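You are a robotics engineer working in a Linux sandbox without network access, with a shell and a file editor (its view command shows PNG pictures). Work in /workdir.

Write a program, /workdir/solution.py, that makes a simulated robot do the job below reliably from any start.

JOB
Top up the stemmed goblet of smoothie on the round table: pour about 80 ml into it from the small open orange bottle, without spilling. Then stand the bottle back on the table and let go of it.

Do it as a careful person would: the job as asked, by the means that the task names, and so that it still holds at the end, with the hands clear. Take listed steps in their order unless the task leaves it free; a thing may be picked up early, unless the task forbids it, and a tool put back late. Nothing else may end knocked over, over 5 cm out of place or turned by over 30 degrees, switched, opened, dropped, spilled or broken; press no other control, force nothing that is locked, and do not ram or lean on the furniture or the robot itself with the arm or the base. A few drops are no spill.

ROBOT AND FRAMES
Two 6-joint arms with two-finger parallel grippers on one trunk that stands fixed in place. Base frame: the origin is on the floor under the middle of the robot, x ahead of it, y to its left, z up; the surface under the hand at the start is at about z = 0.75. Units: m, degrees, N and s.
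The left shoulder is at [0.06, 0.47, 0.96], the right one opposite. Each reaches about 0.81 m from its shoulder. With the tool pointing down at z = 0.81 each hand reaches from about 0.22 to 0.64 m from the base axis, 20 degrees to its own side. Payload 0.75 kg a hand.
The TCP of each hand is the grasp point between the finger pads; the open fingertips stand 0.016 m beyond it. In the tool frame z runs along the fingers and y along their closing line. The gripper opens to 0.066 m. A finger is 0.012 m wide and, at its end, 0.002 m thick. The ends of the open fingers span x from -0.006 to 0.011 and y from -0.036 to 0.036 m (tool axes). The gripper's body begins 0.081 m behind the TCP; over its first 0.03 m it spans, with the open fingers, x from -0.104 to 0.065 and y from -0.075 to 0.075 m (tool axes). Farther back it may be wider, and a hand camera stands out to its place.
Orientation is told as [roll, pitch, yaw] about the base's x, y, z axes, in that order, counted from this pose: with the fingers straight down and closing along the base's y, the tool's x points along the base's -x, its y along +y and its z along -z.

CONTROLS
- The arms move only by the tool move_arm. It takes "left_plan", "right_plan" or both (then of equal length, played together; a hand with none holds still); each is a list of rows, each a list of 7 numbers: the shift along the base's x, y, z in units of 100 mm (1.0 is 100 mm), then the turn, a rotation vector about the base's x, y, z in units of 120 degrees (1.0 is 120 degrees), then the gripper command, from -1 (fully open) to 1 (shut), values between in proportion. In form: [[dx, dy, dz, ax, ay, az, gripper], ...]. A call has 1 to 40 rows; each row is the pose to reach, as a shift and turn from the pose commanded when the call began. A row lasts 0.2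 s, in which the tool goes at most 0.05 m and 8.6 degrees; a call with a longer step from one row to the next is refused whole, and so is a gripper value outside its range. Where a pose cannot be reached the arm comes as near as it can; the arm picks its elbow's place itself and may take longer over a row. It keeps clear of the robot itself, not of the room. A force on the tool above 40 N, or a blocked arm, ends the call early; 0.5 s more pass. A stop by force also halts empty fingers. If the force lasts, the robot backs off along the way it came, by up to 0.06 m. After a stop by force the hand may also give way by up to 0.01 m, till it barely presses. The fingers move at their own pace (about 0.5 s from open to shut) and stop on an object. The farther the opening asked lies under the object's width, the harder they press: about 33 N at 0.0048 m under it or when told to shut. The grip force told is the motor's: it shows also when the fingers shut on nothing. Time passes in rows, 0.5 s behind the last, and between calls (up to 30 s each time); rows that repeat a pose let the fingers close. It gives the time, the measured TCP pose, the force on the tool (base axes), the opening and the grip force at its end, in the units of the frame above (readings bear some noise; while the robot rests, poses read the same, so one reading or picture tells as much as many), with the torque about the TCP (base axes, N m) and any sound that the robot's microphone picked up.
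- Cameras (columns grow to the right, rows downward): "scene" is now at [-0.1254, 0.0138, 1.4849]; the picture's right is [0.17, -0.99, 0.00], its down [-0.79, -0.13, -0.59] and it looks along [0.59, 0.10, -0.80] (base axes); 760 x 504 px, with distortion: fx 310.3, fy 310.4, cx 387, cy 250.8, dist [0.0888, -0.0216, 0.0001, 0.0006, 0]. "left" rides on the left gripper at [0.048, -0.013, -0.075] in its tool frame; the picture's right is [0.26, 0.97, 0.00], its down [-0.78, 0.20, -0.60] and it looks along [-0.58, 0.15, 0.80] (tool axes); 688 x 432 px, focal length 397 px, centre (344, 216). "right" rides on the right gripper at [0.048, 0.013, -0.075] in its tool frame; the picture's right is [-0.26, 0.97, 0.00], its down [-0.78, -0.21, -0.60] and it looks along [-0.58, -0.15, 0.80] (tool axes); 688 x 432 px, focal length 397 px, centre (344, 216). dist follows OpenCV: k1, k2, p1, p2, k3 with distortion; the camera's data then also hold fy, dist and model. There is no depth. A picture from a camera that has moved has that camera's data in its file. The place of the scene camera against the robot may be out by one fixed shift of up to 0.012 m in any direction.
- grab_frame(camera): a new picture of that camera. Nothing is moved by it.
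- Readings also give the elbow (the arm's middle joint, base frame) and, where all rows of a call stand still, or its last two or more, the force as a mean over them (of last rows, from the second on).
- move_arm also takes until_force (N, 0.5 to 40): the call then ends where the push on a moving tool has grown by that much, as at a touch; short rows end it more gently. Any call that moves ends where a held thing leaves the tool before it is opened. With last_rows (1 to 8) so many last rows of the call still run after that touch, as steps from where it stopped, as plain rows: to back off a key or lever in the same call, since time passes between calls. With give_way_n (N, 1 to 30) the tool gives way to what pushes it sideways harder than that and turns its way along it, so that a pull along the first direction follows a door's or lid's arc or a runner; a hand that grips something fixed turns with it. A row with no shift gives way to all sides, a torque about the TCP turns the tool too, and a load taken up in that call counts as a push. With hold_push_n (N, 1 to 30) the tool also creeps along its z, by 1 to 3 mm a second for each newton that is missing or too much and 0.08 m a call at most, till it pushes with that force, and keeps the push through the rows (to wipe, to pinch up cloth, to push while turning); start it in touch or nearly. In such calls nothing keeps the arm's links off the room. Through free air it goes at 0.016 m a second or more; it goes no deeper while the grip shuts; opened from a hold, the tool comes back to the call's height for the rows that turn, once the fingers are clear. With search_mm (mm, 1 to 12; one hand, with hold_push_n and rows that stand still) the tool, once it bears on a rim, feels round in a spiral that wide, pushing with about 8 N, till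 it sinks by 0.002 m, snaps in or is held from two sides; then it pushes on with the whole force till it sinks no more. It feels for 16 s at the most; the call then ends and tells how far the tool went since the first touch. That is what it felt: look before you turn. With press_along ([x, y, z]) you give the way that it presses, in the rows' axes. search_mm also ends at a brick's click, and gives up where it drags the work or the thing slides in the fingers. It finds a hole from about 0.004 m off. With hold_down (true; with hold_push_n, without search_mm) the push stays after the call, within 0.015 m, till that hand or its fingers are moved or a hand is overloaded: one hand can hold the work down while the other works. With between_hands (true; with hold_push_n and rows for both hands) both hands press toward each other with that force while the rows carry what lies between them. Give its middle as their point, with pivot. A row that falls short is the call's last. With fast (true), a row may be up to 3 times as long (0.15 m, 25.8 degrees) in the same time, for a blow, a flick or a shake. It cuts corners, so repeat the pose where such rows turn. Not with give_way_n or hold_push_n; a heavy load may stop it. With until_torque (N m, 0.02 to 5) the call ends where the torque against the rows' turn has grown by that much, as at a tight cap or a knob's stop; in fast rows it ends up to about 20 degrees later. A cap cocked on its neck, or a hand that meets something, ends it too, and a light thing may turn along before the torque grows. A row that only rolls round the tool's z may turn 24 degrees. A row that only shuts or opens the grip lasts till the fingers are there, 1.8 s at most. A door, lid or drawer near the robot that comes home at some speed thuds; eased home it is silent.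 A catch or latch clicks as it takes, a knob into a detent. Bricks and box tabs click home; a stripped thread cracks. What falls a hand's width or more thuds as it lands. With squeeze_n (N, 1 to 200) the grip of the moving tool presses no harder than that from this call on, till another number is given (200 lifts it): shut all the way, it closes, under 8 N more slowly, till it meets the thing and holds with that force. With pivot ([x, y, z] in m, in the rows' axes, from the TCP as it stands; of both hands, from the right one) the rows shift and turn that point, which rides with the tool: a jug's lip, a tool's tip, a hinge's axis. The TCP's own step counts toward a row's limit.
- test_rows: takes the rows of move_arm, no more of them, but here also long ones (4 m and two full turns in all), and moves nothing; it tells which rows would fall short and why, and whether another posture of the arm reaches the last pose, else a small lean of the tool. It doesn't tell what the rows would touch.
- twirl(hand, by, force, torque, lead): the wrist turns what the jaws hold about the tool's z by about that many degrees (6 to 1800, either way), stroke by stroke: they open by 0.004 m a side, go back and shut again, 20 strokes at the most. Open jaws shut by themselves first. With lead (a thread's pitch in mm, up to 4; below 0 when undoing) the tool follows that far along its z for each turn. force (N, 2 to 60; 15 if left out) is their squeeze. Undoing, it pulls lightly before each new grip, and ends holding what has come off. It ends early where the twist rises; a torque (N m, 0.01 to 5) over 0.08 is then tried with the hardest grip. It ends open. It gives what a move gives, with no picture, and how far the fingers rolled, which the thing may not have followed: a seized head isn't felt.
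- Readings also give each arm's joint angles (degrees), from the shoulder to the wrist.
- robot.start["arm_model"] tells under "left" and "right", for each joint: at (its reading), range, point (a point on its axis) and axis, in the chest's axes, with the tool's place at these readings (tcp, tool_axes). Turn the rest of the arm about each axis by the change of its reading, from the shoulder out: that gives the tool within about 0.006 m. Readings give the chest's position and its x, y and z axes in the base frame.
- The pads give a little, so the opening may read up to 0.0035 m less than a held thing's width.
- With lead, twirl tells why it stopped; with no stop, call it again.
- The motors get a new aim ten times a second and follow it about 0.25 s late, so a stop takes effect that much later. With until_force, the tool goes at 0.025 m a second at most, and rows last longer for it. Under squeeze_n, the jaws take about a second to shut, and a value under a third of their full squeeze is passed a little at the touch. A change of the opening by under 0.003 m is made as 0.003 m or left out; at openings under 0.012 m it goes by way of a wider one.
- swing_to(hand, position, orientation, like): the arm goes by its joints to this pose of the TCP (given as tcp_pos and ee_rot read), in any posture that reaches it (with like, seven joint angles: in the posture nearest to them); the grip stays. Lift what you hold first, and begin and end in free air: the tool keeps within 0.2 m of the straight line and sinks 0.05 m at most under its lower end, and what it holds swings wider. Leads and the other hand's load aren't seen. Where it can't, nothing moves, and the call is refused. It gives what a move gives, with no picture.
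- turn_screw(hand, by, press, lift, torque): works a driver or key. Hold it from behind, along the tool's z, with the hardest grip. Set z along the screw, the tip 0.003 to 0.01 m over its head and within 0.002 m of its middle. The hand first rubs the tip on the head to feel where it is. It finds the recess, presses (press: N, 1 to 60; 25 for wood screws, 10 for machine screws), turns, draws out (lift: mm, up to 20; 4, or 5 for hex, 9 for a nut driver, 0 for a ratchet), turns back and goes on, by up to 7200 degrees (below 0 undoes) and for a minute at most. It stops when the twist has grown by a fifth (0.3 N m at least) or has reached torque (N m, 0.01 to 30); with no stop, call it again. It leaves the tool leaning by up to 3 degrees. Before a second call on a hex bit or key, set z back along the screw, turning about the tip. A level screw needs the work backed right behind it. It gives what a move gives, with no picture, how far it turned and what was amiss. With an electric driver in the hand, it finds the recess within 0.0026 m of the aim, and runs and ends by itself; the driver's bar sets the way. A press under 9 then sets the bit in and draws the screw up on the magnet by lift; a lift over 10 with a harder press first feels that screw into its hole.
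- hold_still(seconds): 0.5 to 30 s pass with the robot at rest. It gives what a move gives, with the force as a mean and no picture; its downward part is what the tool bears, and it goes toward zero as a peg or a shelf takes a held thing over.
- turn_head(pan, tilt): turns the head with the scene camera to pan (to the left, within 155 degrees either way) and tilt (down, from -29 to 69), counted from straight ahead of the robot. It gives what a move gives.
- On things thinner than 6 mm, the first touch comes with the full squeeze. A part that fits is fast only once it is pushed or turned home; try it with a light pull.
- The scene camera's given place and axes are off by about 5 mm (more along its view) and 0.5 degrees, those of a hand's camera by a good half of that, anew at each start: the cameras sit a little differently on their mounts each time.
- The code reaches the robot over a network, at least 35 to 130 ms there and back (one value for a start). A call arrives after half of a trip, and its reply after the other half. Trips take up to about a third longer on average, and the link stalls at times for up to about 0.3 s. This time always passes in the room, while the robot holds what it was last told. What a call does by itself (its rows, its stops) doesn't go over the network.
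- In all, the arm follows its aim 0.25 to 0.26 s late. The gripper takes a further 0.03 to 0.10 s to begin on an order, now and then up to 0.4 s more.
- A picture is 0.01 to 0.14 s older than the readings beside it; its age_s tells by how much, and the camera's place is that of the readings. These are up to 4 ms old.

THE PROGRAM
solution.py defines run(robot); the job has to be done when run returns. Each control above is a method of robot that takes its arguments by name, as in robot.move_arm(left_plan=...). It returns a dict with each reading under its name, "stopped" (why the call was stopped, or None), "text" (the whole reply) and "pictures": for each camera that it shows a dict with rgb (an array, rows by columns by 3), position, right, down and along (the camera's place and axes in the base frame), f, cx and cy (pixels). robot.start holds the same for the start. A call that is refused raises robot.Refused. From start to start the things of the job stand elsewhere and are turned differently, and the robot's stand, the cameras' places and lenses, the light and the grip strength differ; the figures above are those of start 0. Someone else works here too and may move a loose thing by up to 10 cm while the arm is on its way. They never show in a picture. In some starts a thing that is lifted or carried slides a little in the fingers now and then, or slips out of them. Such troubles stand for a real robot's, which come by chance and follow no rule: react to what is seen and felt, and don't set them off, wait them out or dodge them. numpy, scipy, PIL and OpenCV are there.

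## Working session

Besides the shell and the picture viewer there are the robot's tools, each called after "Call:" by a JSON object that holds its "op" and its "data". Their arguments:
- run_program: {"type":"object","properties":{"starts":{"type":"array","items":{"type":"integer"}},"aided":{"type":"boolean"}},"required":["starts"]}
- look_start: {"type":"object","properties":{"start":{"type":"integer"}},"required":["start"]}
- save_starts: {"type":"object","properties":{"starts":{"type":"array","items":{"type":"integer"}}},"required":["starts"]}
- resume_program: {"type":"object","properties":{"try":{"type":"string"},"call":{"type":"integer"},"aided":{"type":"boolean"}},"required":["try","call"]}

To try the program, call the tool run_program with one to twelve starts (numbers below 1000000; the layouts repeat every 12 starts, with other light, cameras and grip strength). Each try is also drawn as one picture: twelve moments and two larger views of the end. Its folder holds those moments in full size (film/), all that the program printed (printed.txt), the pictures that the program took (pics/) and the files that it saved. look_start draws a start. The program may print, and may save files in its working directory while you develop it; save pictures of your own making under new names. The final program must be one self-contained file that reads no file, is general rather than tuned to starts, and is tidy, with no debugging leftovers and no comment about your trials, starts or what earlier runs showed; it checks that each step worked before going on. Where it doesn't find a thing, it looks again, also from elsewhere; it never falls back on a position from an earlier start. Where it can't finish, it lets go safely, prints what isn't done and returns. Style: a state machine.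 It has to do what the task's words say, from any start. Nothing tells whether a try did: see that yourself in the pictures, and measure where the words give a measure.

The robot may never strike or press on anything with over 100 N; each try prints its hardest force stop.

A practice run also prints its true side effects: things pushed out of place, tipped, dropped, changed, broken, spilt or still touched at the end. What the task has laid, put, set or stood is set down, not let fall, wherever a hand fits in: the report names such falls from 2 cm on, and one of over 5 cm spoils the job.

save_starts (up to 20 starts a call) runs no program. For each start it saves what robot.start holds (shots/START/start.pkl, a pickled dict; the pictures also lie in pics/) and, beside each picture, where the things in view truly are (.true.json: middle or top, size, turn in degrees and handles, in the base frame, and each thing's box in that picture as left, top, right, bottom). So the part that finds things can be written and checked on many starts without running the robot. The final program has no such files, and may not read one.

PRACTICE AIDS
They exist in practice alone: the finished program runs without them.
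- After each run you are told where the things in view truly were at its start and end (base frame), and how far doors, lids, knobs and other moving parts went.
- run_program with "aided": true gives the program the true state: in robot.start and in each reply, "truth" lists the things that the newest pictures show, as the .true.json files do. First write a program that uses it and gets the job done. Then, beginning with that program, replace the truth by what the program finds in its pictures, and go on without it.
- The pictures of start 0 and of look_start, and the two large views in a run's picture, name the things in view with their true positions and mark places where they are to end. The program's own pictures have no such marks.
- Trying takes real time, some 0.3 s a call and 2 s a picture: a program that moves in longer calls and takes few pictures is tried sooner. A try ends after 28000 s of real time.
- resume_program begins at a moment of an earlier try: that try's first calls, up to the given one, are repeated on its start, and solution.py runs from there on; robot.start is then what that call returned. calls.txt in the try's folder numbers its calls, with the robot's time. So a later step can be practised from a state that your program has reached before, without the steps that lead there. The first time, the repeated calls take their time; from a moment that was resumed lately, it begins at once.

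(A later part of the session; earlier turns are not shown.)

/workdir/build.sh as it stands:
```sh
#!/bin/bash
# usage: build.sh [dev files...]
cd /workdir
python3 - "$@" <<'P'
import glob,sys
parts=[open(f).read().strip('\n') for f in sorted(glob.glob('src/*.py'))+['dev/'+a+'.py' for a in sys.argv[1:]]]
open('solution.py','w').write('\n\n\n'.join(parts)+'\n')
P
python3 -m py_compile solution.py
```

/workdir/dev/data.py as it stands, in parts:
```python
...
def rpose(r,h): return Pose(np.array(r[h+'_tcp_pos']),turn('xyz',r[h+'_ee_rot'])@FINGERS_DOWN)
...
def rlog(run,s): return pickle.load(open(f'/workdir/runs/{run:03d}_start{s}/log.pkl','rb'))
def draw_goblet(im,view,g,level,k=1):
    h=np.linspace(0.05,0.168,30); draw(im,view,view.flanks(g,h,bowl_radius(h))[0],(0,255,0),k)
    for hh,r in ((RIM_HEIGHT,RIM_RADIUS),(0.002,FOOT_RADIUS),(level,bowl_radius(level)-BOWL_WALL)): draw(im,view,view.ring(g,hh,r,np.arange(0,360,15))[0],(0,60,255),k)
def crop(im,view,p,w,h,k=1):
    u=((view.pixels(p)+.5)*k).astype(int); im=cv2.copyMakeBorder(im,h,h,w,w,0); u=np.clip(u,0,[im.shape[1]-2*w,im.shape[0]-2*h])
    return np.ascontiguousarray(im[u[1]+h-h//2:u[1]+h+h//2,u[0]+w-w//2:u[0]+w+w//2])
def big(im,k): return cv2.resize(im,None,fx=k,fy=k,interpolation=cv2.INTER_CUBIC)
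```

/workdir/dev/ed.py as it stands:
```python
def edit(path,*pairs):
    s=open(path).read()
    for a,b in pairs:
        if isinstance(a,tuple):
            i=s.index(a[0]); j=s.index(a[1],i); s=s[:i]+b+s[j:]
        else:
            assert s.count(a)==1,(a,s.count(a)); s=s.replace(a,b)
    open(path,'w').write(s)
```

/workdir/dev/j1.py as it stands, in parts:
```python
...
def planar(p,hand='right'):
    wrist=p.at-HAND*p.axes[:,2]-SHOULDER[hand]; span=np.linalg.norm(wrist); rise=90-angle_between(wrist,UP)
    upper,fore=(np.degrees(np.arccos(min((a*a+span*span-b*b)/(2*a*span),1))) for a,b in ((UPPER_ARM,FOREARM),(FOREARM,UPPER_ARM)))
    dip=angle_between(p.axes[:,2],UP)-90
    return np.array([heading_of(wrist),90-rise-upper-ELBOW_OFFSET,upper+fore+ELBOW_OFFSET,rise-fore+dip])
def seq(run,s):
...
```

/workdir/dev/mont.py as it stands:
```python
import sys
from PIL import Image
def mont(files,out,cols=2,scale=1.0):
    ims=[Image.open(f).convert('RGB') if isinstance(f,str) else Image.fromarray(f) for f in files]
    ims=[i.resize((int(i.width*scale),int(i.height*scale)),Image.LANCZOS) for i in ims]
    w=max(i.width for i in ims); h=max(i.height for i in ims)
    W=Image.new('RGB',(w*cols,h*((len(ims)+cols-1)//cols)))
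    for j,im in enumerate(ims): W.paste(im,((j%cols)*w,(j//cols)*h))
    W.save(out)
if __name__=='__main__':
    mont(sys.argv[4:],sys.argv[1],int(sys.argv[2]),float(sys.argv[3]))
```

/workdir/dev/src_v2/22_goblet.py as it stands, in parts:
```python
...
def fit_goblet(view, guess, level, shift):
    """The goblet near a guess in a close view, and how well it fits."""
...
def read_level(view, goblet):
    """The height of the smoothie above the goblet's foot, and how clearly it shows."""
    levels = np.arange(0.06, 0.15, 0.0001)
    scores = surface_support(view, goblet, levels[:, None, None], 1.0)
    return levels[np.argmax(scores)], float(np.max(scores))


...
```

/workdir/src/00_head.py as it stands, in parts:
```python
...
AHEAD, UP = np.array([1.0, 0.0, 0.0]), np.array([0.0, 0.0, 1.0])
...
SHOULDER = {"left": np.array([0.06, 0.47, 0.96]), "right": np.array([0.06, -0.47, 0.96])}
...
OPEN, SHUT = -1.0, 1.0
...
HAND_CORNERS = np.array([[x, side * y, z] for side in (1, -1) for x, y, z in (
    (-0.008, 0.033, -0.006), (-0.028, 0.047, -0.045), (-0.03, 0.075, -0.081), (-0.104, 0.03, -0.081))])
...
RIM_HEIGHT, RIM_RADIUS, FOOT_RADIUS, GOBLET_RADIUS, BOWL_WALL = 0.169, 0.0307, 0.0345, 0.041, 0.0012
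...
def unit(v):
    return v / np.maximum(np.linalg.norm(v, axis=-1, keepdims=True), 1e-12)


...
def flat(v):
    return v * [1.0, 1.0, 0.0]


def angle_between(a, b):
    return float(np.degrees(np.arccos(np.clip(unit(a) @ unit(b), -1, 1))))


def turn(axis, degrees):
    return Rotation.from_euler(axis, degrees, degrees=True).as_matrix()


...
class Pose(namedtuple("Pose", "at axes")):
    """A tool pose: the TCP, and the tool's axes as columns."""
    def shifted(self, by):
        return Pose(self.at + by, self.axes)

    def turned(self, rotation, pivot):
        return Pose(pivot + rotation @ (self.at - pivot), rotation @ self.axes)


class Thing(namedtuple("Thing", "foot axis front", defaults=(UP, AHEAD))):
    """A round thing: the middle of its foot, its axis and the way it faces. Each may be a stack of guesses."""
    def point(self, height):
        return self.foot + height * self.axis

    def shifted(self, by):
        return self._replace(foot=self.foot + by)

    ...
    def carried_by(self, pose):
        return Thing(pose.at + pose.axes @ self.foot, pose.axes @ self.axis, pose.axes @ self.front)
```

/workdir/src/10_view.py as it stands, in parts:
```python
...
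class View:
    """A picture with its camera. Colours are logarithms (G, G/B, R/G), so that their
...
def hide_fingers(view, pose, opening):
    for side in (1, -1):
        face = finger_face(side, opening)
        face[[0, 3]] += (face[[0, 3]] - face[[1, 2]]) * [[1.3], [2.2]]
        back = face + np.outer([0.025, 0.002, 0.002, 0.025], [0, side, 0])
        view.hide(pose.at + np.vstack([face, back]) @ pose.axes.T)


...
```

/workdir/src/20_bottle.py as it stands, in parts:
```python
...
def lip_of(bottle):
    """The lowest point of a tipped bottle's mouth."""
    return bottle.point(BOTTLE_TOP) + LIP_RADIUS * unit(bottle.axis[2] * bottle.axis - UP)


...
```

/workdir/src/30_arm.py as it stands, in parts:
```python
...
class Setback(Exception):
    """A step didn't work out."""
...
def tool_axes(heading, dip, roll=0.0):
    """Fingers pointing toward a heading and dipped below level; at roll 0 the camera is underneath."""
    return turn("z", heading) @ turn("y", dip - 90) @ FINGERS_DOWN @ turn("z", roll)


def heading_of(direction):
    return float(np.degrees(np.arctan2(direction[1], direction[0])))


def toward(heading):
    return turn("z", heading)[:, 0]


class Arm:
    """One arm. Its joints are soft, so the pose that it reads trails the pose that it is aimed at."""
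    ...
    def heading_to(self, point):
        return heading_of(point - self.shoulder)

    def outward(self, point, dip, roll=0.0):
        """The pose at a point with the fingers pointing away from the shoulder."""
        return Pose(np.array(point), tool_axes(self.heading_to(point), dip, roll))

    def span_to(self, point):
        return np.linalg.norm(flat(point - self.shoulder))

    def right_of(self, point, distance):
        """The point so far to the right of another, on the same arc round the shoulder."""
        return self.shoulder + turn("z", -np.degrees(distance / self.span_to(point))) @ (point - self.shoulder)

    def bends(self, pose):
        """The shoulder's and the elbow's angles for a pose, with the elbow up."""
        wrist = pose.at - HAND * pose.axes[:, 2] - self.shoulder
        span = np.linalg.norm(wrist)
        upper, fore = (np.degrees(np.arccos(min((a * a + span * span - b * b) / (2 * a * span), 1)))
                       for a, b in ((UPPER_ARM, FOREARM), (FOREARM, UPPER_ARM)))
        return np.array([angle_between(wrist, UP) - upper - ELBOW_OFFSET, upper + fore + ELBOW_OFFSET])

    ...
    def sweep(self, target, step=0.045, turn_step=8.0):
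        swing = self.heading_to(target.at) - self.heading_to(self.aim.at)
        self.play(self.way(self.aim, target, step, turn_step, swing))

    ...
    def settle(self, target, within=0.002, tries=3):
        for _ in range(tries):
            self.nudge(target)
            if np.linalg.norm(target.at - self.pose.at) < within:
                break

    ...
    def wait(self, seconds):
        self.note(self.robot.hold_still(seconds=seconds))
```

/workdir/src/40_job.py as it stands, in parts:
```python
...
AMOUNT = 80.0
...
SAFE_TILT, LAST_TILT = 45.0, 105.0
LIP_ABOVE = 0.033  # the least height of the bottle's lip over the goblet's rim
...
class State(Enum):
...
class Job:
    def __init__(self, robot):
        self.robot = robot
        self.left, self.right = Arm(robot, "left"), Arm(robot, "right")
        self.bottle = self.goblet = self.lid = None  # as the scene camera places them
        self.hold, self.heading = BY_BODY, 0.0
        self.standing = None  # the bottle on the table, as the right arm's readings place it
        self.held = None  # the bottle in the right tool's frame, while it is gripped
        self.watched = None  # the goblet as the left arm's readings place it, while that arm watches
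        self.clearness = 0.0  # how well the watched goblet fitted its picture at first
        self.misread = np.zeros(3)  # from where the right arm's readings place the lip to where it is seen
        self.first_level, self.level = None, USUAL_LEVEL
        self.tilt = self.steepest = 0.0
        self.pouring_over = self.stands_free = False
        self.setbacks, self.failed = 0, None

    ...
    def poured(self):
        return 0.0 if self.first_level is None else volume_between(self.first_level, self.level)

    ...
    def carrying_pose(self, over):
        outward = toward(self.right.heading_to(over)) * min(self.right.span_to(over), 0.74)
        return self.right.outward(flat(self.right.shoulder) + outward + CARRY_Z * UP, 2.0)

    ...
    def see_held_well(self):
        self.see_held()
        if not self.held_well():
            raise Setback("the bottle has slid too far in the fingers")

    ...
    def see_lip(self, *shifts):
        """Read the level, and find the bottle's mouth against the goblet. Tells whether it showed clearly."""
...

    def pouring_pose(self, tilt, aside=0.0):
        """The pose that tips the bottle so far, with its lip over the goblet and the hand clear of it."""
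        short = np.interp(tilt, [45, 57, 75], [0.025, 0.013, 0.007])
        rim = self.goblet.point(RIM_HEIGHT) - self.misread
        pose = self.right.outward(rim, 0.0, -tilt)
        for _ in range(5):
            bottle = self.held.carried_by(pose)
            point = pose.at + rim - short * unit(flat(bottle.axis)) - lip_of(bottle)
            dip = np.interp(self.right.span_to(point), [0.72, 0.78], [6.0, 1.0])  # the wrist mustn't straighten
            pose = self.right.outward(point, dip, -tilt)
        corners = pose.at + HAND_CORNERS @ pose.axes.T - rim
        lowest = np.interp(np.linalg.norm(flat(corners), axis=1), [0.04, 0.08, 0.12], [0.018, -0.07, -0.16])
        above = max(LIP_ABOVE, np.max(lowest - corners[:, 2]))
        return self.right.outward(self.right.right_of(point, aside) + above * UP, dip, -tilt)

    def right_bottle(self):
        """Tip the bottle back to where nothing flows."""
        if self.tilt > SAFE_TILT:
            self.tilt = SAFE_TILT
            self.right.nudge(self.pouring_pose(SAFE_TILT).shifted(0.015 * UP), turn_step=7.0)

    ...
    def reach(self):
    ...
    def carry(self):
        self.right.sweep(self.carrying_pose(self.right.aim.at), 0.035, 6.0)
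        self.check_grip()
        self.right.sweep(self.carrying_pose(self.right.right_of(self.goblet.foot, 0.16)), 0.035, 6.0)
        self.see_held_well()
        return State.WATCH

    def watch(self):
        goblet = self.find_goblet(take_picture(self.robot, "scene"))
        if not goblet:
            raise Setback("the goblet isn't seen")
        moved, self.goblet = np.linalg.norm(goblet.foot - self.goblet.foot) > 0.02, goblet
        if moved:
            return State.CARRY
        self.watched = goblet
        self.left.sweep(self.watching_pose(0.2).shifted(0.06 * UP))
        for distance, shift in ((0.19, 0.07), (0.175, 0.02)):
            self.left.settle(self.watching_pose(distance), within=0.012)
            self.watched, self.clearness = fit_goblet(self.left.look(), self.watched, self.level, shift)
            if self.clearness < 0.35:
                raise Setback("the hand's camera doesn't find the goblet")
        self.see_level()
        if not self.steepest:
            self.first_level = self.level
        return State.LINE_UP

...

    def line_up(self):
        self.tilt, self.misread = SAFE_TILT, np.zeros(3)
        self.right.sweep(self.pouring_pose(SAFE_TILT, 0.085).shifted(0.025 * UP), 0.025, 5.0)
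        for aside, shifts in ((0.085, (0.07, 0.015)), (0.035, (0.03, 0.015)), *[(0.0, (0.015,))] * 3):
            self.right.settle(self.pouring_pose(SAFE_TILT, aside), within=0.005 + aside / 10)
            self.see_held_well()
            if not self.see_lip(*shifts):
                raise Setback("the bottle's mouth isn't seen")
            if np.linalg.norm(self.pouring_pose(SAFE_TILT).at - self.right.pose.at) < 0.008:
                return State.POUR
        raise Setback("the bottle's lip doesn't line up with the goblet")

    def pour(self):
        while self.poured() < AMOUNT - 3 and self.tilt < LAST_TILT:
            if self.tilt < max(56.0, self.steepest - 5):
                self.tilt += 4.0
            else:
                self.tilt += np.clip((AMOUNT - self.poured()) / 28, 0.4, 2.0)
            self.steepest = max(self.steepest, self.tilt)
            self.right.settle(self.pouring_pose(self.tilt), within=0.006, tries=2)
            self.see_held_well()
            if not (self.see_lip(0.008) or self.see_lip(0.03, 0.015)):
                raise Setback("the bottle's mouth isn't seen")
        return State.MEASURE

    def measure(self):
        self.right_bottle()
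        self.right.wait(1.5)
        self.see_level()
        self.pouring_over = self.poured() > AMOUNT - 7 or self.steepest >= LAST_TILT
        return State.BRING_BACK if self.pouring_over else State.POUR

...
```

```bash
cd /workdir/dev && awk '/== lift/{n++} n>=2' ../runs/015_start8/trace.txt | cut -c1-170 | head -52;  grep -A3 "== measure" ../runs/015_start9/trace.txt; grep -A1 "== watch" ../runs/015_start9/trace.txt
```

```text
== lift 92.6
 held [-5.2  0.  -2.5] [  1.6 -17.8] [0.33] 0.0452 ([0.265, 0.142, 0.847], 0)
== carry 94.8
 held [ 0.3 -0.1 -6.9] [  1.4 -16.2] [0.35] 0.0447 ([0.677, -0.119, 1.062], 11)
== watch 105.4
 q [0.56, 0.5, 0.49, 0.38] 89.2
== line_up 114.7
 held [ 0.3 -0.1 -6.9] [  1.4 -16.2] [0.34] 0.0447 ([0.716, -0.115, 0.963], 43)
 lip t 120.8 tilt 45.0 47.9 ml 0.0 seen [-127.3   26.9   81.4] true [-127.5   25.5   85.2] mis [-21.6  14.8  -0.3] [[0.36, 0.39]]
 held [ 0.3 -0.1 -6.9] [  1.4 -16.2] [0.35] 0.0447 ([0.691, -0.044, 0.972], 44)
 lip t 127.2 tilt 45.0 48.7 ml 0.4 seen [-60.5   3.2  90.3] true [-61.6   3.8  93.1] mis [-19.9  13.3   0.2] [[0.39, 0.37]]
== recover 131.3
== carry 140.8
 held [ 0.3 -0.1 -6.9] [  1.4 -16.2] [0.35] 0.0447 ([0.685, -0.115, 1.059], 9)
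== watch 142.7
 q [0.57, 0.5, 0.49, 0.39] 89.1
== line_up 152.0
 held [ 0.3 -0.1 -6.9] [  1.4 -16.2] [0.35] 0.0447 ([0.717, -0.116, 0.967], 44)
 lip t 158.5 tilt 45.0 48.1 ml 0.4 seen [-126.4   28.6   83.9] true [-127.3   27.2   87.1] mis [-20.2  15.4  -2.1] [[0.38, 0.38]]
 held [ 0.3 -0.1 -6.9] [  1.4 -16.2] [0.35] 0.0447 ([0.692, -0.044, 0.97], 43)
 lip t 164.5 tilt 45.0 48.2 ml 0.8 seen [-60.3   4.2  89.1] true [-62.4   4.   92.2] mis [-18.9  14.1   0.1] [[0.33, 0.36]]
== recover 168.6
== carry 178.2
 held [ 3.8 -0.2 -6.3] [  0.7 -13.4] [0.35] 0.0447 ([0.685, -0.115, 1.055], 8)
== watch 180.1
 q [0.57, 0.5, 0.5, 0.38] 89.0
== line_up 188.9
 held [ 9.5 -0.6 -5.5] [ -0.1 -13.9] [0.37] 0.0447 ([0.713, -0.123, 0.948], 43)
 lip t 195.4 tilt 45.0 45.9 ml 0.0 seen [-127.3   25.8   66.1] true [-132.    23.5   70.2] mis [-15.4  14.6  -3.3] [[0.38, 0.44]]
 held [ 9.5 -0.6 -5.5] [ -0.1 -13.9] [0.39] 0.0447 ([0.691, -0.051, 0.957], 43)
 lip t 201.0 tilt 45.0 46.1 ml 0.4 seen [-65.5   4.   77. ] true [-65.8   3.4  80.2] mis [-18.   13.6  -1.7] [[0.32, 0.45]]
 held [ 9.5 -0.6 -5.5] [ -0.1 -13.9] [0.39] 0.0447 ([0.664, -0.017, 0.957], 42)
 lip t 206.2 tilt 45.0 45.7 ml 0.4 seen [-22.5  -2.6  77.4] true [-24.   -2.3  80.3] mis [-16.6  12.6  -0.7] [[0.45, 0.29]]
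== pour 206.2
 held [ 9.5 -0.6 -5.5] [ -0.1 -13.9] [0.39] 0.0447 ([0.661, -0.022, 0.959], 47)
 lip t 209.1 tilt 49.0 50.0 ml 0.0 seen [-22.3   0.1  74.6] true [-21.6   0.9  76.8] mis [-19.5  12.    0.1] [[0.41, 0.36]]
 held [ 9.5 -0.6 -5.5] [ -0.1 -13.9] [0.38] 0.0447 ([0.659, -0.023, 0.961], 50)
 lip t 211.8 tilt 53.0 53.4 ml 0.4 seen [-17.7   1.1  73.5] true [-18.6   2.3  76.3] mis [-19.1  11.6   1.2] [[0.38, 0.32]]
 held [ 9.5 -0.6 -5.5] [ -0.1 -13.9] [0.38] 0.0447 ([0.659, -0.023, 0.964], 54)
 lip t 214.4 tilt 57.0 57.4 ml 0.0 seen [-14.8  -0.4  71.5] true [-15.5   1.3  73.6] mis [-18.1  10.9   1. ] [[0.4, 0.36]]
 held [ 9.5 -0.6 -5.5] [ -0.1 -13.9] [0.38] 0.0447 ([0.657, -0.022, 0.963], 56)
 lip t 217.0 tilt 59.0 59.0 ml 0.0 seen [-12.1  -0.1  68.9] true [-12.3   0.9  70.1] mis [-18.7  11.4   1.7] [[0.34, 0.37]]
 held [ 9.5 -0.6 -5.5] [ -0.1 -13.9] [0.38] 0.0447 ([0.655, -0.022, 0.964], 58)
 lip t 219.6 tilt 61.0 61.2 ml 0.0 seen [-9.4  0.1 67.1] true [-10.6   2.   67.6] mis [-18.3  10.6   2.1] [[0.33, 0.36]]
 held [ 9.5 -0.6 -5.5] [ -0.1 -13.9] [0.38] 0.0447 ([0.656, -0.023, 0.962], 60)
 lip t 222.2 tilt 63.0 62.8 ml -0.4 seen [-10.    0.6  63.1] true [-11.1   2.1  64.1] mis [-18.8  10.5   1.4] [[0.33, 0.39]]
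 held [ 9.5 -0.6 -5.5] [ -0.1 -13.9] [0.38] 0.0447 ([0.657, -0.025, 0.96], 62)
 lip t 224.8 tilt 65.0 65.1 ml 0.0 seen [-10.8   0.2  57.8] true [-12.4   2.2  58.6] mis [-18.4  10.4   1.8] [[0.32, 0.42]]
 held [ 9.5 -0.6 -5.5] [ -0.1 -13.9] [0.38] 0.0447 ([0.656, -0.025, 0.958], 64)
 lip t 227.4 tilt 67.0 66.9 ml 0.0 seen [-9.6  0.4 54.4] true [-10.9   2.8  54.1] mis [-18.4  10.1   3. ] [[0.27, 0.37]]
 held [ 9.5 -0.6 -5.5] [ -0.1 -13.9] [0.38] 0.0447 ([0.656, -0.025, 0.955], 66)
 lip t 230.1 tilt 69.0 69.0 ml -0.4 seen [-10.2  -0.2  48. ] true [-10.4   2.4  48.5] mis [-19.3   9.7   2.4] [[0.31, 0.32]]
== measure 128.9
 q [0.47] 105.8
== bring_back 135.3
 held [-7.4  0.5 -3. ] [ -0.2 -14.1] [0.41] 0.0482 ([0.708, -0.163, 1.031], 11)
== watch 51.2
 q [0.54, 0.53, 0.52, 0.41] 89.8
```

View /workdir/runs/015_start8/film.png

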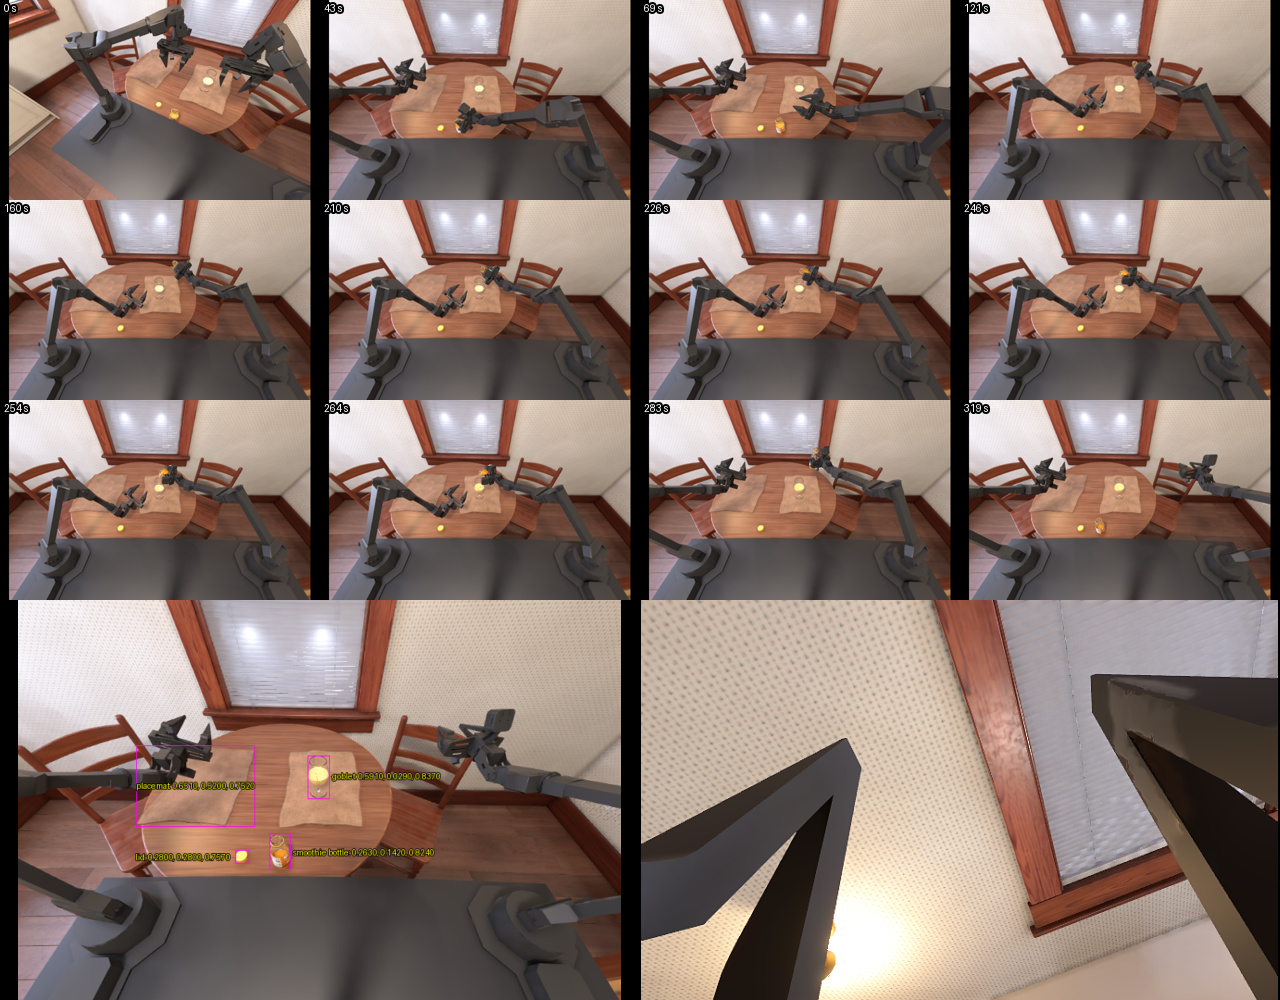

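```bash
cd /workdir/dev && cat > j3.py <<'E'
from j1 import *
for run,s in eval(sys.argv[1]):
    S=seq(run,s); F=np.array([r['right_force']@turn('z',heading_of(p.at-SHOULDER['right'])) for t,a,p,r in S]); N=np.linalg.norm(F,axis=1)
    for i in np.argsort(-N)[:2]:
        t,a,p,r=S[i]; print(run,s,t,'F',F[i],'r %.0f'%(np.linalg.norm(flat(p.at-SHOULDER['right']))*1000),'q',planar(p),'lag',planar(a)-planar(p),'dq',planar(p)-planar(S[i-1][2]))
E
python3 j3.py "[(14,8),(14,20),(14,1),(14,6),(14,7),(15,3),(15,9),(15,5)]"
```

```text
14 8 line_up F [ 37.6  -0.1 -10.3] r 779 q [ 37.9  64.1  44.9 -16. ] lag [ 0.3 -3.5  0.1 -0.7] dq [ 1.3 -0.2  4.3 -2.2]
14 8 line_up F [-38.    0.1   2.4] r 786 q [ 36.6  64.2  40.6 -13.8] lag [ 0.  -0.8 -1.1 -0.4] dq [  5.9   7.8 -20.7   8.4]
14 20 line_up F [ 33.8  -1.1 -10.4] r 770 q [ 37.6  61.8  50.3 -19.1] lag [ 0.3 -3.7  0.6 -0.8] dq [ 0.1  0.   1.  -0.4]
14 20 pour F [33.2  0.6 -9.6] r 762 q [ 37.3  58.   55.  -20.4] lag [-0.  -3.9  0.6 -0.6] dq [-0.1 -0.3  0.5 -0. ]
14 1 pour F [ 23.8   0.9 -10.3] r 720 q [ 24.   49.   72.8 -26.1] lag [ 0.1 -3.5 -0.2 -0.7] dq [ 0.  -1.1  1.7 -0.7]
14 1 pour F [23.5 -1.7 -9.3] r 721 q [ 24.3  48.5  72.2 -25. ] lag [-0.  -3.5 -0.  -0.6] dq [ 0.  -0.4  0.5 -0.3]
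14 6 pour F [ 26.3  -1.4 -12.1] r 740 q [ 25.2  53.4  64.8 -23.7] lag [-0.1 -3.7 -0.2 -0.1] dq [-0.1 -0.2  0.2  0.1]
14 6 line_up F [-26.8  -1.    2.5] r 744 q [ 23.8  53.5  63.2 -22.8] lag [ 0.2 -0.5 -1.1 -0.3] dq [ 2.9  3.9 -8.9  1.1]
14 7 pour F [ 24.3  -0.8 -11.1] r 731 q [ 37.   50.1  68.4 -23.8] lag [ 0.  -3.7  0.2 -0.3] dq [-0.  -0.7  0.7  0.2]
14 7 pour F [ 22.5   0.1 -10.1] r 733 q [ 37.   50.8  67.7 -24. ] lag [ 0.  -3.7  0.1 -0.4] dq [ 0.  -0.1  0.3 -0.1]
15 3 pour F [ 26.4   0.9 -10.2] r 715 q [ 22.9  45.3  74.3 -23.4] lag [-0.  -3.5  0.4 -0.9] dq [ 0.  -0.1  0.3 -0.1]
15 3 pour F [26.7 -1.3 -8.3] r 716 q [ 22.8  45.   74.1 -23.4] lag [ 0.1 -3.5  0.3 -0.4] dq [ 0.1 -0.1  0.1 -0.1]
15 9 pour F [ 18.3  -0.9 -10.7] r 705 q [ 26.8  46.1  77.7 -26.9] lag [ 0.2 -3.5 -0.3 -0.1] dq [ 0.3 -0.4  1.1  0.1]
15 9 pour F [18.5 -1.4 -9.5] r 708 q [ 27.1  45.5  77.  -26.8] lag [ 0.2 -3.  -0.1 -0.1] dq [ 0.1 -0.1  0.2  0.1]
15 5 set_down F [-12.4   0.5  18.7] r 488 q [ 44.8  41.7 121.1 -61.4] lag [-0.1  0.5 -0.4  0.2] dq [ 0.1  0.5 -0.3 -0.9]
15 5 pour F [ 16.8   0.7 -13.3] r 620 q [ 31.7  34.4 103.2 -41.6] lag [-0.1 -3.2  0.2 -0.3] dq [-0.1 -0.6  0.2  0.6]
```

```bash
cd /workdir && cat > dev/dump.py <<'E'
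def run(robot):
    a=Arm(robot,'right'); a.grip=SHUT
    a.sweep(a.outward(a.aim.at,2.0,-60),0.03,6)
    a.sweep(a.outward(a.right_of(a.aim.at,0.08),2.0,-60),0.03,6)
    a.sweep(a.outward(a.aim.at,2.0,-160),0.03,3); a.wait(12)
E
./build.sh dump; for s in 9 5 3; do grep -E "== (watch|bring_back|set_down)" runs/015_start$s/trace.txt | tr '\n' ' '; echo; done; awk '$2>49 && $2<53 || $2>135 && $2<150' runs/015_start9/calls.txt | tr '\n' ';'; echo;  awk '{printf "%s:%s%s ",$1,$2,substr($4,1,1)}' runs/015_start3/calls.txt | cut -d' ' -f20-32,132-150
```

```text
== watch 51.2 == bring_back 135.3 == set_down 153.5 
== set_down 32.7 == watch 87.4 == bring_back 168.1 == set_down 186.1 
== watch 48.3 == bring_back 144.7 == set_down 165.9 
30 51.2 s move_arm;31 51.3 s grab_frame;32 52.4 s grab_frame;123 135.3 s hold_still;124 135.3 s grab_frame;125 137.2 s move_arm;126 140.2 s move_arm;127 141.4 s move_arm;128 145.4 s move_arm;129 145.5 s grab_frame;130 146.6 s grab_frame;
20:35.0g 21:37.2m 22:37.3g 23:41.1m 24:45.7m 25:48.3m 26:48.4g 27:49.5g 28:54.6m 29:55.4m 30:57.3m 31:57.4g 32:60.4m 132:138.2m 133:138.3g 134:139.4g 135:139.6g 136:142.7m 137:144.7h 138:144.8g 139:146.7m 140:149.7m 141:150.8m 142:155.4m 143:156.2m 144:156.3g 145:157.7g 146:162.9m 147:165.9m 148:168.7m 149:168.8g 150:171.1m
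```

Call:
{"op": "resume_program", "data": {"try": "015_start9", "call": 30}}

```text
start 9: the program ran to its end; ended at 82 s after 6 calls; force stops 0; side effects: bottle mango tipped; spilled 78 ml or g; spilled 74 ml, which were soaked up; bottle mango is still touched; something was spilt; picture: runs/016_start9/film.png
truly, at the start (base frame, m): smoothie bottle middle [0.412, -0.03, 0.824], turned 164.0 degrees; goblet middle [0.604, -0.041, 0.837], turned 12.0 degrees; lid middle [0.38, 0.18, 0.757], turned -90.0 degrees
truly, at the end (base frame, m): smoothie bottle middle [0.691, -0.217, 1.028], turned -83.0 degrees; goblet middle [0.604, -0.041, 0.837], turned 12.0 degrees; placemat middle [0.745, -0.085, 0.752], its own corners [[0.503, 0.071, 0.752], [0.51, -0.242, 0.752], [0.973, -0.235, 0.753], [0.964, 0.081, 0.752]], 100% lying open; placemat middle [0.751, 0.42, 0.752], its own corners [[0.515, 0.589, 0.753], [0.509, 0.273, 0.755], [0.972, 0.261, 0.756], [0.978, 0.577, 0.751]], 100% lying open; lid middle [0.38, 0.18, 0.757], turned -90.0 degrees
```

Call:
{"op": "resume_program", "data": {"try": "015_start9", "call": 128}}

```text
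start 9: the program ran to its end; ended at 177 s after 6 calls; force stops 0; side effects: bottle mango tipped; spilled 18 ml or g; spilled 61 ml, which were soaked up; bottle mango is still touched; something was spilt; picture: runs/017_start9/film.png
truly, at the start (base frame, m): smoothie bottle middle [0.412, -0.03, 0.824], turned 164.0 degrees; goblet middle [0.604, -0.041, 0.837], turned 12.0 degrees; lid middle [0.38, 0.18, 0.757], turned -90.0 degrees
truly, at the end (base frame, m): smoothie bottle middle [0.735, -0.243, 1.015], turned -89.0 degrees; goblet middle [0.604, -0.041, 0.837], turned 12.0 degrees; placemat middle [0.745, -0.085, 0.752], its own corners [[0.503, 0.071, 0.752], [0.51, -0.242, 0.752], [0.973, -0.235, 0.753], [0.964, 0.081, 0.752]], 100% lying open; placemat middle [0.751, 0.42, 0.752], its own corners [[0.515, 0.589, 0.753], [0.509, 0.273, 0.755], [0.972, 0.261, 0.756], [0.978, 0.577, 0.751]], 100% lying open; lid middle [0.38, 0.18, 0.757], turned -90.0 degrees
```

Call:
{"op": "resume_program", "data": {"try": "015_start3", "call": 25}}

```text
start 3: the program ran to its end; ended at 79 s after 6 calls; force stops 0; side effects: bottle mango tipped; spilled 91 ml or g; spilled 90 ml, which were soaked up; bottle mango is still touched; something was spilt; picture: runs/018_start3/film.png
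truly, at the start (base frame, m): smoothie bottle middle [0.351, -0.075, 0.824], turned 43.0 degrees; goblet middle [0.654, -0.142, 0.837], turned 84.0 degrees; lid middle [0.28, 0.18, 0.757], turned -90.0 degrees
truly, at the end (base frame, m): smoothie bottle middle [0.719, -0.374, 1.051], turned 37.0 degrees; goblet middle [0.654, -0.142, 0.837], turned 84.0 degrees; placemat middle [0.651, 0.42, 0.752], its own corners [[0.415, 0.589, 0.753], [0.409, 0.273, 0.755], [0.872, 0.261, 0.756], [0.878, 0.577, 0.751]], 100% lying open; placemat middle [0.645, -0.086, 0.752], its own corners [[0.402, 0.072, 0.752], [0.411, -0.244, 0.752], [0.872, -0.235, 0.753], [0.864, 0.08, 0.752]], 100% lying open; lid middle [0.28, 0.18, 0.757], turned -90.0 degrees
```

Call:
{"op": "resume_program", "data": {"try": "015_start3", "call": 143}}

```text
start 3: the program ran to its end; ended at 187 s after 6 calls; force stops 0; side effects: bottle mango tipped; spilled 28 ml or g; spilled 80 ml, which were soaked up; bottle mango is still touched; something was spilt; picture: runs/019_start3/film.png
truly, at the start (base frame, m): smoothie bottle middle [0.351, -0.075, 0.824], turned 43.0 degrees; goblet middle [0.654, -0.142, 0.837], turned 84.0 degrees; lid middle [0.28, 0.18, 0.757], turned -90.0 degrees
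truly, at the end (base frame, m): smoothie bottle middle [0.754, -0.332, 1.032], turned 41.0 degrees; goblet middle [0.654, -0.142, 0.837], turned 84.0 degrees; placemat middle [0.651, 0.42, 0.752], its own corners [[0.415, 0.589, 0.753], [0.409, 0.273, 0.755], [0.872, 0.261, 0.756], [0.878, 0.577, 0.751]], 100% lying open; placemat middle [0.645, -0.086, 0.752], its own corners [[0.402, 0.072, 0.752], [0.411, -0.244, 0.752], [0.872, -0.235, 0.753], [0.864, 0.08, 0.752]], 100% lying open; lid middle [0.28, 0.18, 0.757], turned -90.0 degrees
```

```bash
cd /workdir/dev && grep " lip" ../runs/015_start3/trace.txt | awk '{printf "%s/%s:%s ",$5,$6,$8}'; echo; cat > g4.py <<'E'
from data import *
ims=[]
for run,s in eval(sys.argv[1]):
    E=[e for e in rlog(run,s) if 'read_level' in e['notes']]
    for e in (E[0],E[-1]):
        lv,q,cams,g=e['notes']['read_level']; g=Thing(*g); v=View(e['pic']); v.origin,v.axes=cams[0]; hide_fingers(v,rpose(e['r'],'left'),.066)
        g2,q2=fit_goblet(v,g,lv,0.01); print(s,'%.1f'%(lv*1000),'refit %.1f'%(read_level(v,g2)[0]*1000),'dist %.1f %.1f'%tuple(np.linalg.norm(x.point(.1)-v.origin)*1000 for x in (g,g2)),'lean %.1f'%angle_between(g.axis,g2.axis),v.origin*1000)
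        k=2.5; im=big(e['pic']['rgb'],k); draw_goblet(im,v,g,lv,k); ims.append(crop(im,v,g.point(.09),440,800,k))
mont(ims[:4],'/tmp/a.png',4,1)
E
python3 g4.py "[(15,3),(15,9)]"
```

```text
45.0/46.4:1.3 45.0/46.3:2.1 45.0/46.7:1.3 49.0/48.5:1.3 53.0/52.0:1.3 57.0/56.3:0.8 59.0/58.2:1.3 61.0/59.7:1.3 63.0/62.3:1.7 65.0/64.0:1.3 67.0/65.4:1.3 69.0/67.7:1.3 71.0/69.6:1.3 73.0/71.5:2.1 75.0/73.3:2.1 77.0/75.7:2.1 79.0/78.2:7.2 81.0/79.3:12.4 83.0/81.9:25.3 85.0/83.6:48.9 86.1/84.4:56.6 86.9/84.8:64.4 87.5/85.8:72.2 87.9/86.4:76.1 88.3/86.4:80.5 
3 88.7 refit 88.7 dist 291.2 292.6 lean 0.4 [496.2  73.8 976.2]
3 106.1 refit 105.8 dist 288.1 288.8 lean 1.0 [498.1  74.3 971.2]
9 89.8 refit 89.4 dist 292.7 293.1 lean 0.3 [405.  129.3 970.2]
9 105.8 refit 105.1 dist 289.4 287.8 lean 0.1 [405.4 126.8 966.9]
```

View /tmp/a.png

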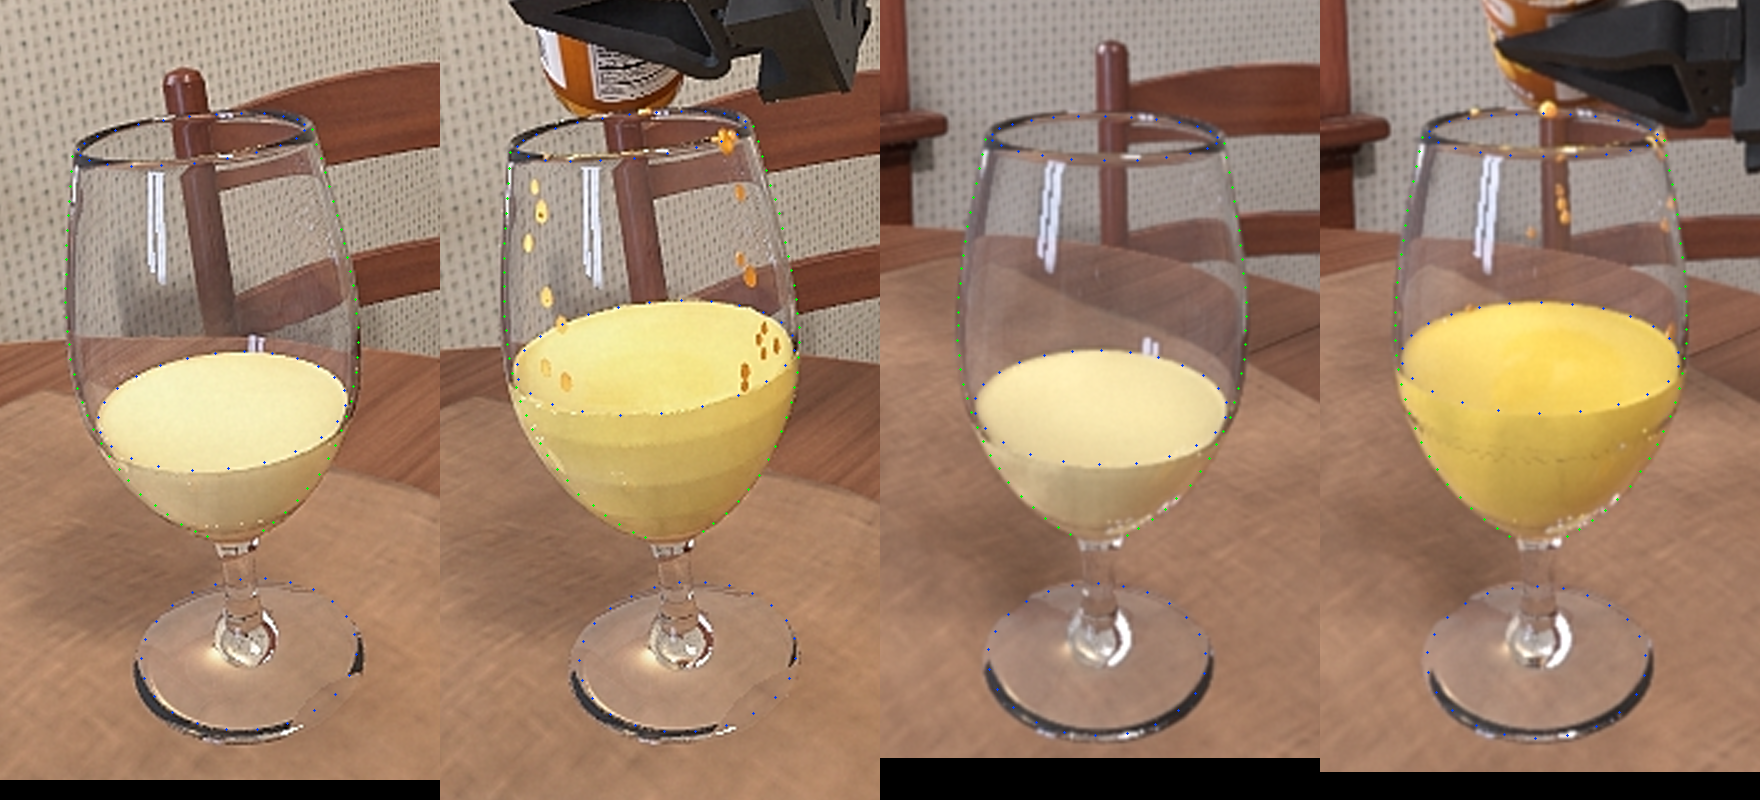

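```bash
cd /workdir && for s in 9 3 5 8; do grep -B40 "== measure" runs/015_start$s/trace.txt | awk '/held/{t=$NF} / lip/{printf "%s%s ",t,$8}'; echo; done; for s in 5 8; do for t in $(grep -E "== (watch|bring_back)" runs/015_start$s/trace.txt | awk '{print $3}'); do grep -m1 " $t s" runs/015_start$s/calls.txt; done; done
```

```text
0.9 53)0.9 53)1.3 56)0.9 61)0.0 64)0.4 66)0.9 68)1.3 70)1.3 72)1.3 74)2.1 75)2.1 78)1.7 80)18.8 82)34.4 84)50.6 84)64.1 85)67.6 85)73.9 86)78.4 
54)0.8 56)1.3 58)1.3 60)1.7 62)1.3 63)1.3 65)1.3 67)1.3 69)2.1 71)2.1 72)2.1 75)7.2 76)12.4 78)25.3 80)48.9 81)56.6 81)64.4 82)72.2 83)76.1 83)80.5 
0.4 44)0.9 48)0.9 52)0.9 56)0.4 58)0.9 60)0.9 61)0.4 64)2.1 65)1.7 68)1.7 70)1.7 71)6.5 73)14.8 76)29.3 77)42.0 78)59.8 79)68.6 80)72.5 80)77.5 
54)0.0 56)0.0 58)0.0 60)-0.4 62)0.0 64)0.0 66)-0.4 68)0.0 70)-0.4 72)0.0 73)0.0 76)0.4 78)0.0 80)9.4 82)28.5 84)45.3 85)58.8 85)69.5 86)75.4 86)78.3 
52 87.4 s move_arm
147 168.1 s hold_still
67 105.4 s move_arm
91 142.7 s move_arm
115 180.1 s move_arm
229 272.1 s hold_still
```

Call:
{"op": "resume_program", "data": {"try": "015_start5", "call": 52}}

```text
start 5: the program ran to its end; ended at 118 s after 6 calls; force stops 0; side effects: bottle mango tipped; spilled 105 ml or g; spilled 104 ml, which were soaked up; bottle mango is still touched; something was spilt; picture: runs/020_start5/film.png
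truly, at the start (base frame, m): smoothie bottle middle [0.261, -0.064, 0.824], turned -139.0 degrees; goblet middle [0.516, -0.091, 0.837], turned 155.0 degrees; lid middle [0.28, 0.18, 0.757], turned -90.0 degrees
truly, at the end (base frame, m): smoothie bottle middle [0.6, -0.307, 1.057], turned -114.0 degrees; goblet middle [0.516, -0.091, 0.837], turned 155.0 degrees; placemat middle [0.651, 0.421, 0.752], its own corners [[0.415, 0.589, 0.753], [0.409, 0.273, 0.755], [0.872, 0.262, 0.756], [0.878, 0.577, 0.751]], 100% lying open; placemat middle [0.645, -0.085, 0.752], its own corners [[0.401, 0.072, 0.752], [0.41, -0.244, 0.752], [0.873, -0.234, 0.753], [0.864, 0.081, 0.752]], 100% lying open
```

Call:
{"op": "resume_program", "data": {"try": "015_start5", "call": 152}}

```text
start 5: the program ran to its end; ended at 209 s after 6 calls; force stops 0; side effects: bottle mango tipped; spilled 44 ml or g; spilled 87 ml, which were soaked up; bottle mango is still touched; something was spilt; picture: runs/021_start5/film.png
truly, at the start (base frame, m): smoothie bottle middle [0.261, -0.064, 0.824], turned -139.0 degrees; goblet middle [0.516, -0.091, 0.837], turned 155.0 degrees; lid middle [0.28, 0.18, 0.757], turned -90.0 degrees
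truly, at the end (base frame, m): smoothie bottle middle [0.636, -0.286, 1.051], turned -116.0 degrees; goblet middle [0.516, -0.091, 0.837], turned 155.0 degrees; placemat middle [0.645, -0.085, 0.752], its own corners [[0.401, 0.072, 0.752], [0.41, -0.244, 0.752], [0.873, -0.234, 0.753], [0.864, 0.081, 0.752]], 100% lying open; placemat middle [0.651, 0.421, 0.752], its own corners [[0.415, 0.589, 0.753], [0.409, 0.273, 0.755], [0.872, 0.262, 0.756], [0.878, 0.577, 0.751]], 100% lying open
```

Call:
{"op": "resume_program", "data": {"try": "015_start8", "call": 67}}

```text
start 8: the program ran to its end; ended at 136 s after 6 calls; force stops 0; side effects: bottle mango tipped; spilled 47 ml or g; spilled 106 ml, which were soaked up; bottle mango is still touched; something was spilt; picture: runs/022_start8/film.png
truly, at the start (base frame, m): smoothie bottle middle [0.217, 0.135, 0.824], turned -8.0 degrees; goblet middle [0.591, 0.029, 0.837], turned -74.0 degrees; lid middle [0.28, 0.28, 0.757], turned -90.0 degrees
truly, at the end (base frame, m): smoothie bottle middle [0.713, -0.188, 1.045], turned 128.0 degrees; goblet middle [0.591, 0.029, 0.837], turned -74.0 degrees; placemat middle [0.645, 0.014, 0.752], its own corners [[0.401, 0.172, 0.752], [0.41, -0.144, 0.752], [0.873, -0.135, 0.753], [0.864, 0.181, 0.752]], 100% lying open; placemat middle [0.651, 0.52, 0.752], its own corners [[0.415, 0.689, 0.753], [0.409, 0.373, 0.755], [0.872, 0.361, 0.756], [0.878, 0.677, 0.751]], 100% lying open; lid middle [0.28, 0.28, 0.757], turned -90.0 degrees
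```

Call:
{"op": "resume_program", "data": {"try": "015_start8", "call": 234}}

```text
start 8: the program ran to its end; ended at 313 s after 6 calls; force stops 2, the hardest at 40 N; side effects: bottle mango tipped; spilled 14 ml or g; spilled 59 ml, which were soaked up; bottle mango is still touched; something was spilt; picture: runs/023_start8/film.png
truly, at the start (base frame, m): smoothie bottle middle [0.217, 0.135, 0.824], turned -8.0 degrees; goblet middle [0.591, 0.029, 0.837], turned -74.0 degrees; lid middle [0.28, 0.28, 0.757], turned -90.0 degrees
truly, at the end (base frame, m): smoothie bottle middle [0.712, -0.146, 1.057], turned 131.0 degrees; goblet middle [0.591, 0.029, 0.837], turned -74.0 degrees; placemat middle [0.645, 0.014, 0.752], its own corners [[0.401, 0.172, 0.752], [0.41, -0.144, 0.752], [0.873, -0.135, 0.753], [0.864, 0.181, 0.752]], 100% lying open; placemat middle [0.651, 0.52, 0.752], its own corners [[0.415, 0.689, 0.753], [0.409, 0.373, 0.755], [0.872, 0.361, 0.756], [0.878, 0.677, 0.751]], 100% lying open; lid middle [0.28, 0.28, 0.757], turned -90.0 degrees
```

```bash
cd /workdir && python3 - <<'E'
import sys; sys.path.insert(0,'dev')
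from ed import edit
edit('src/40_job.py',
(("    def pouring_pose","    def right_bottle"),'''    def pouring_pose(self, tilt, aside=0.0):
        """The pose that tips the bottle so far, with its lip over the goblet and the hand clear of it."""
        rim = self.goblet.point(RIM_HEIGHT) - self.misread
        heading = self.right.heading_to(rim)
        pose = Pose(np.zeros(3), tool_axes(heading - 7 - 15 * self.stretch, 5.0, -tilt))
        bottle = self.held.carried_by(pose)
        short = np.interp(tilt, [45, 57, 75], [0.024, 0.011, 0.004]) * unit(flat(bottle.axis))
        pose = pose.shifted(-lip_of(bottle) - short - 0.007 * self.stretch * toward(heading))
        corners = pose.at + HAND_CORNERS @ pose.axes.T
        lowest = np.interp(np.linalg.norm(flat(corners), axis=1), [0.04, 0.12], [0.018, -0.16])
        pose = pose.shifted(rim + max(LIP_ABOVE, np.max(lowest - corners[:, 2])) * UP)
        return self.right.to_the_right(pose, aside)

    def judge_stretch(self):
        """A nearly straight arm reads its own friction as a great force. For a far goblet the hand
        is therefore turned so that the bottle adds to its reach."""
        self.stretch = np.interp(self.right.span_to(self.goblet.foot - self.misread), [0.7, 0.735], [0.0, 1.0])

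'''),
("""        self.tilt = self.steepest = 0.0
""","""        self.tilt = self.steepest = self.stretch = 0.0
"""),
("self.right.sweep(self.carrying_pose(self.right.right_of(self.goblet.foot, 0.16)), 0.035, 6.0)","self.right.sweep(self.right.to_the_right(self.carrying_pose(self.goblet.foot), 0.17), 0.035, 6.0)"),
("min(self.right.span_to(over), 0.74)","min(self.right.span_to(over), 0.72)"),
("""        if not self.steepest:
            self.first_level = self.level
        return State.LINE_UP""","        return State.LINE_UP"),
(("    def line_up","    def pour(self"),'''    def line_up(self):
        self.tilt, self.misread = SAFE_TILT, np.zeros(3)
        self.judge_stretch()
        self.right.sweep(self.pouring_pose(SAFE_TILT, 0.085).shifted(0.025 * UP), 0.025, 5.0)
        for aside, shifts in ((0.085, (0.07, 0.015)), (0.035, (0.03, 0.015)), *[(0.0, (0.015,))] * 3):
            self.judge_stretch()
            self.right.settle(self.pouring_pose(SAFE_TILT, aside), within=0.005 + aside / 10)
            self.see_held_well()
            if not self.see_lip(*shifts):
                raise Setback("the bottle's mouth isn't seen")
            if np.linalg.norm(self.pouring_pose(SAFE_TILT).at - self.right.pose.at) < 0.008:
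                self.first_level = self.first_level or self.level
                return State.POUR
        raise Setback("the bottle's lip doesn't line up with the goblet")

'''),
("AMOUNT - 3 and","AMOUNT - 1 and"),
("self.poured() > AMOUNT - 7 or","self.poured() > AMOUNT - 5 or"),
)
edit('src/30_arm.py',
(("    def right_of","    def bends"),'''    def to_the_right(self, pose, distance):
        """A pose swung so far to the right round the shoulder."""
        return pose.turned(turn("z", -np.degrees(distance / self.span_to(pose.at))), self.shoulder)

'''))
E
./build.sh spy trace
```

```text
(no output)
```

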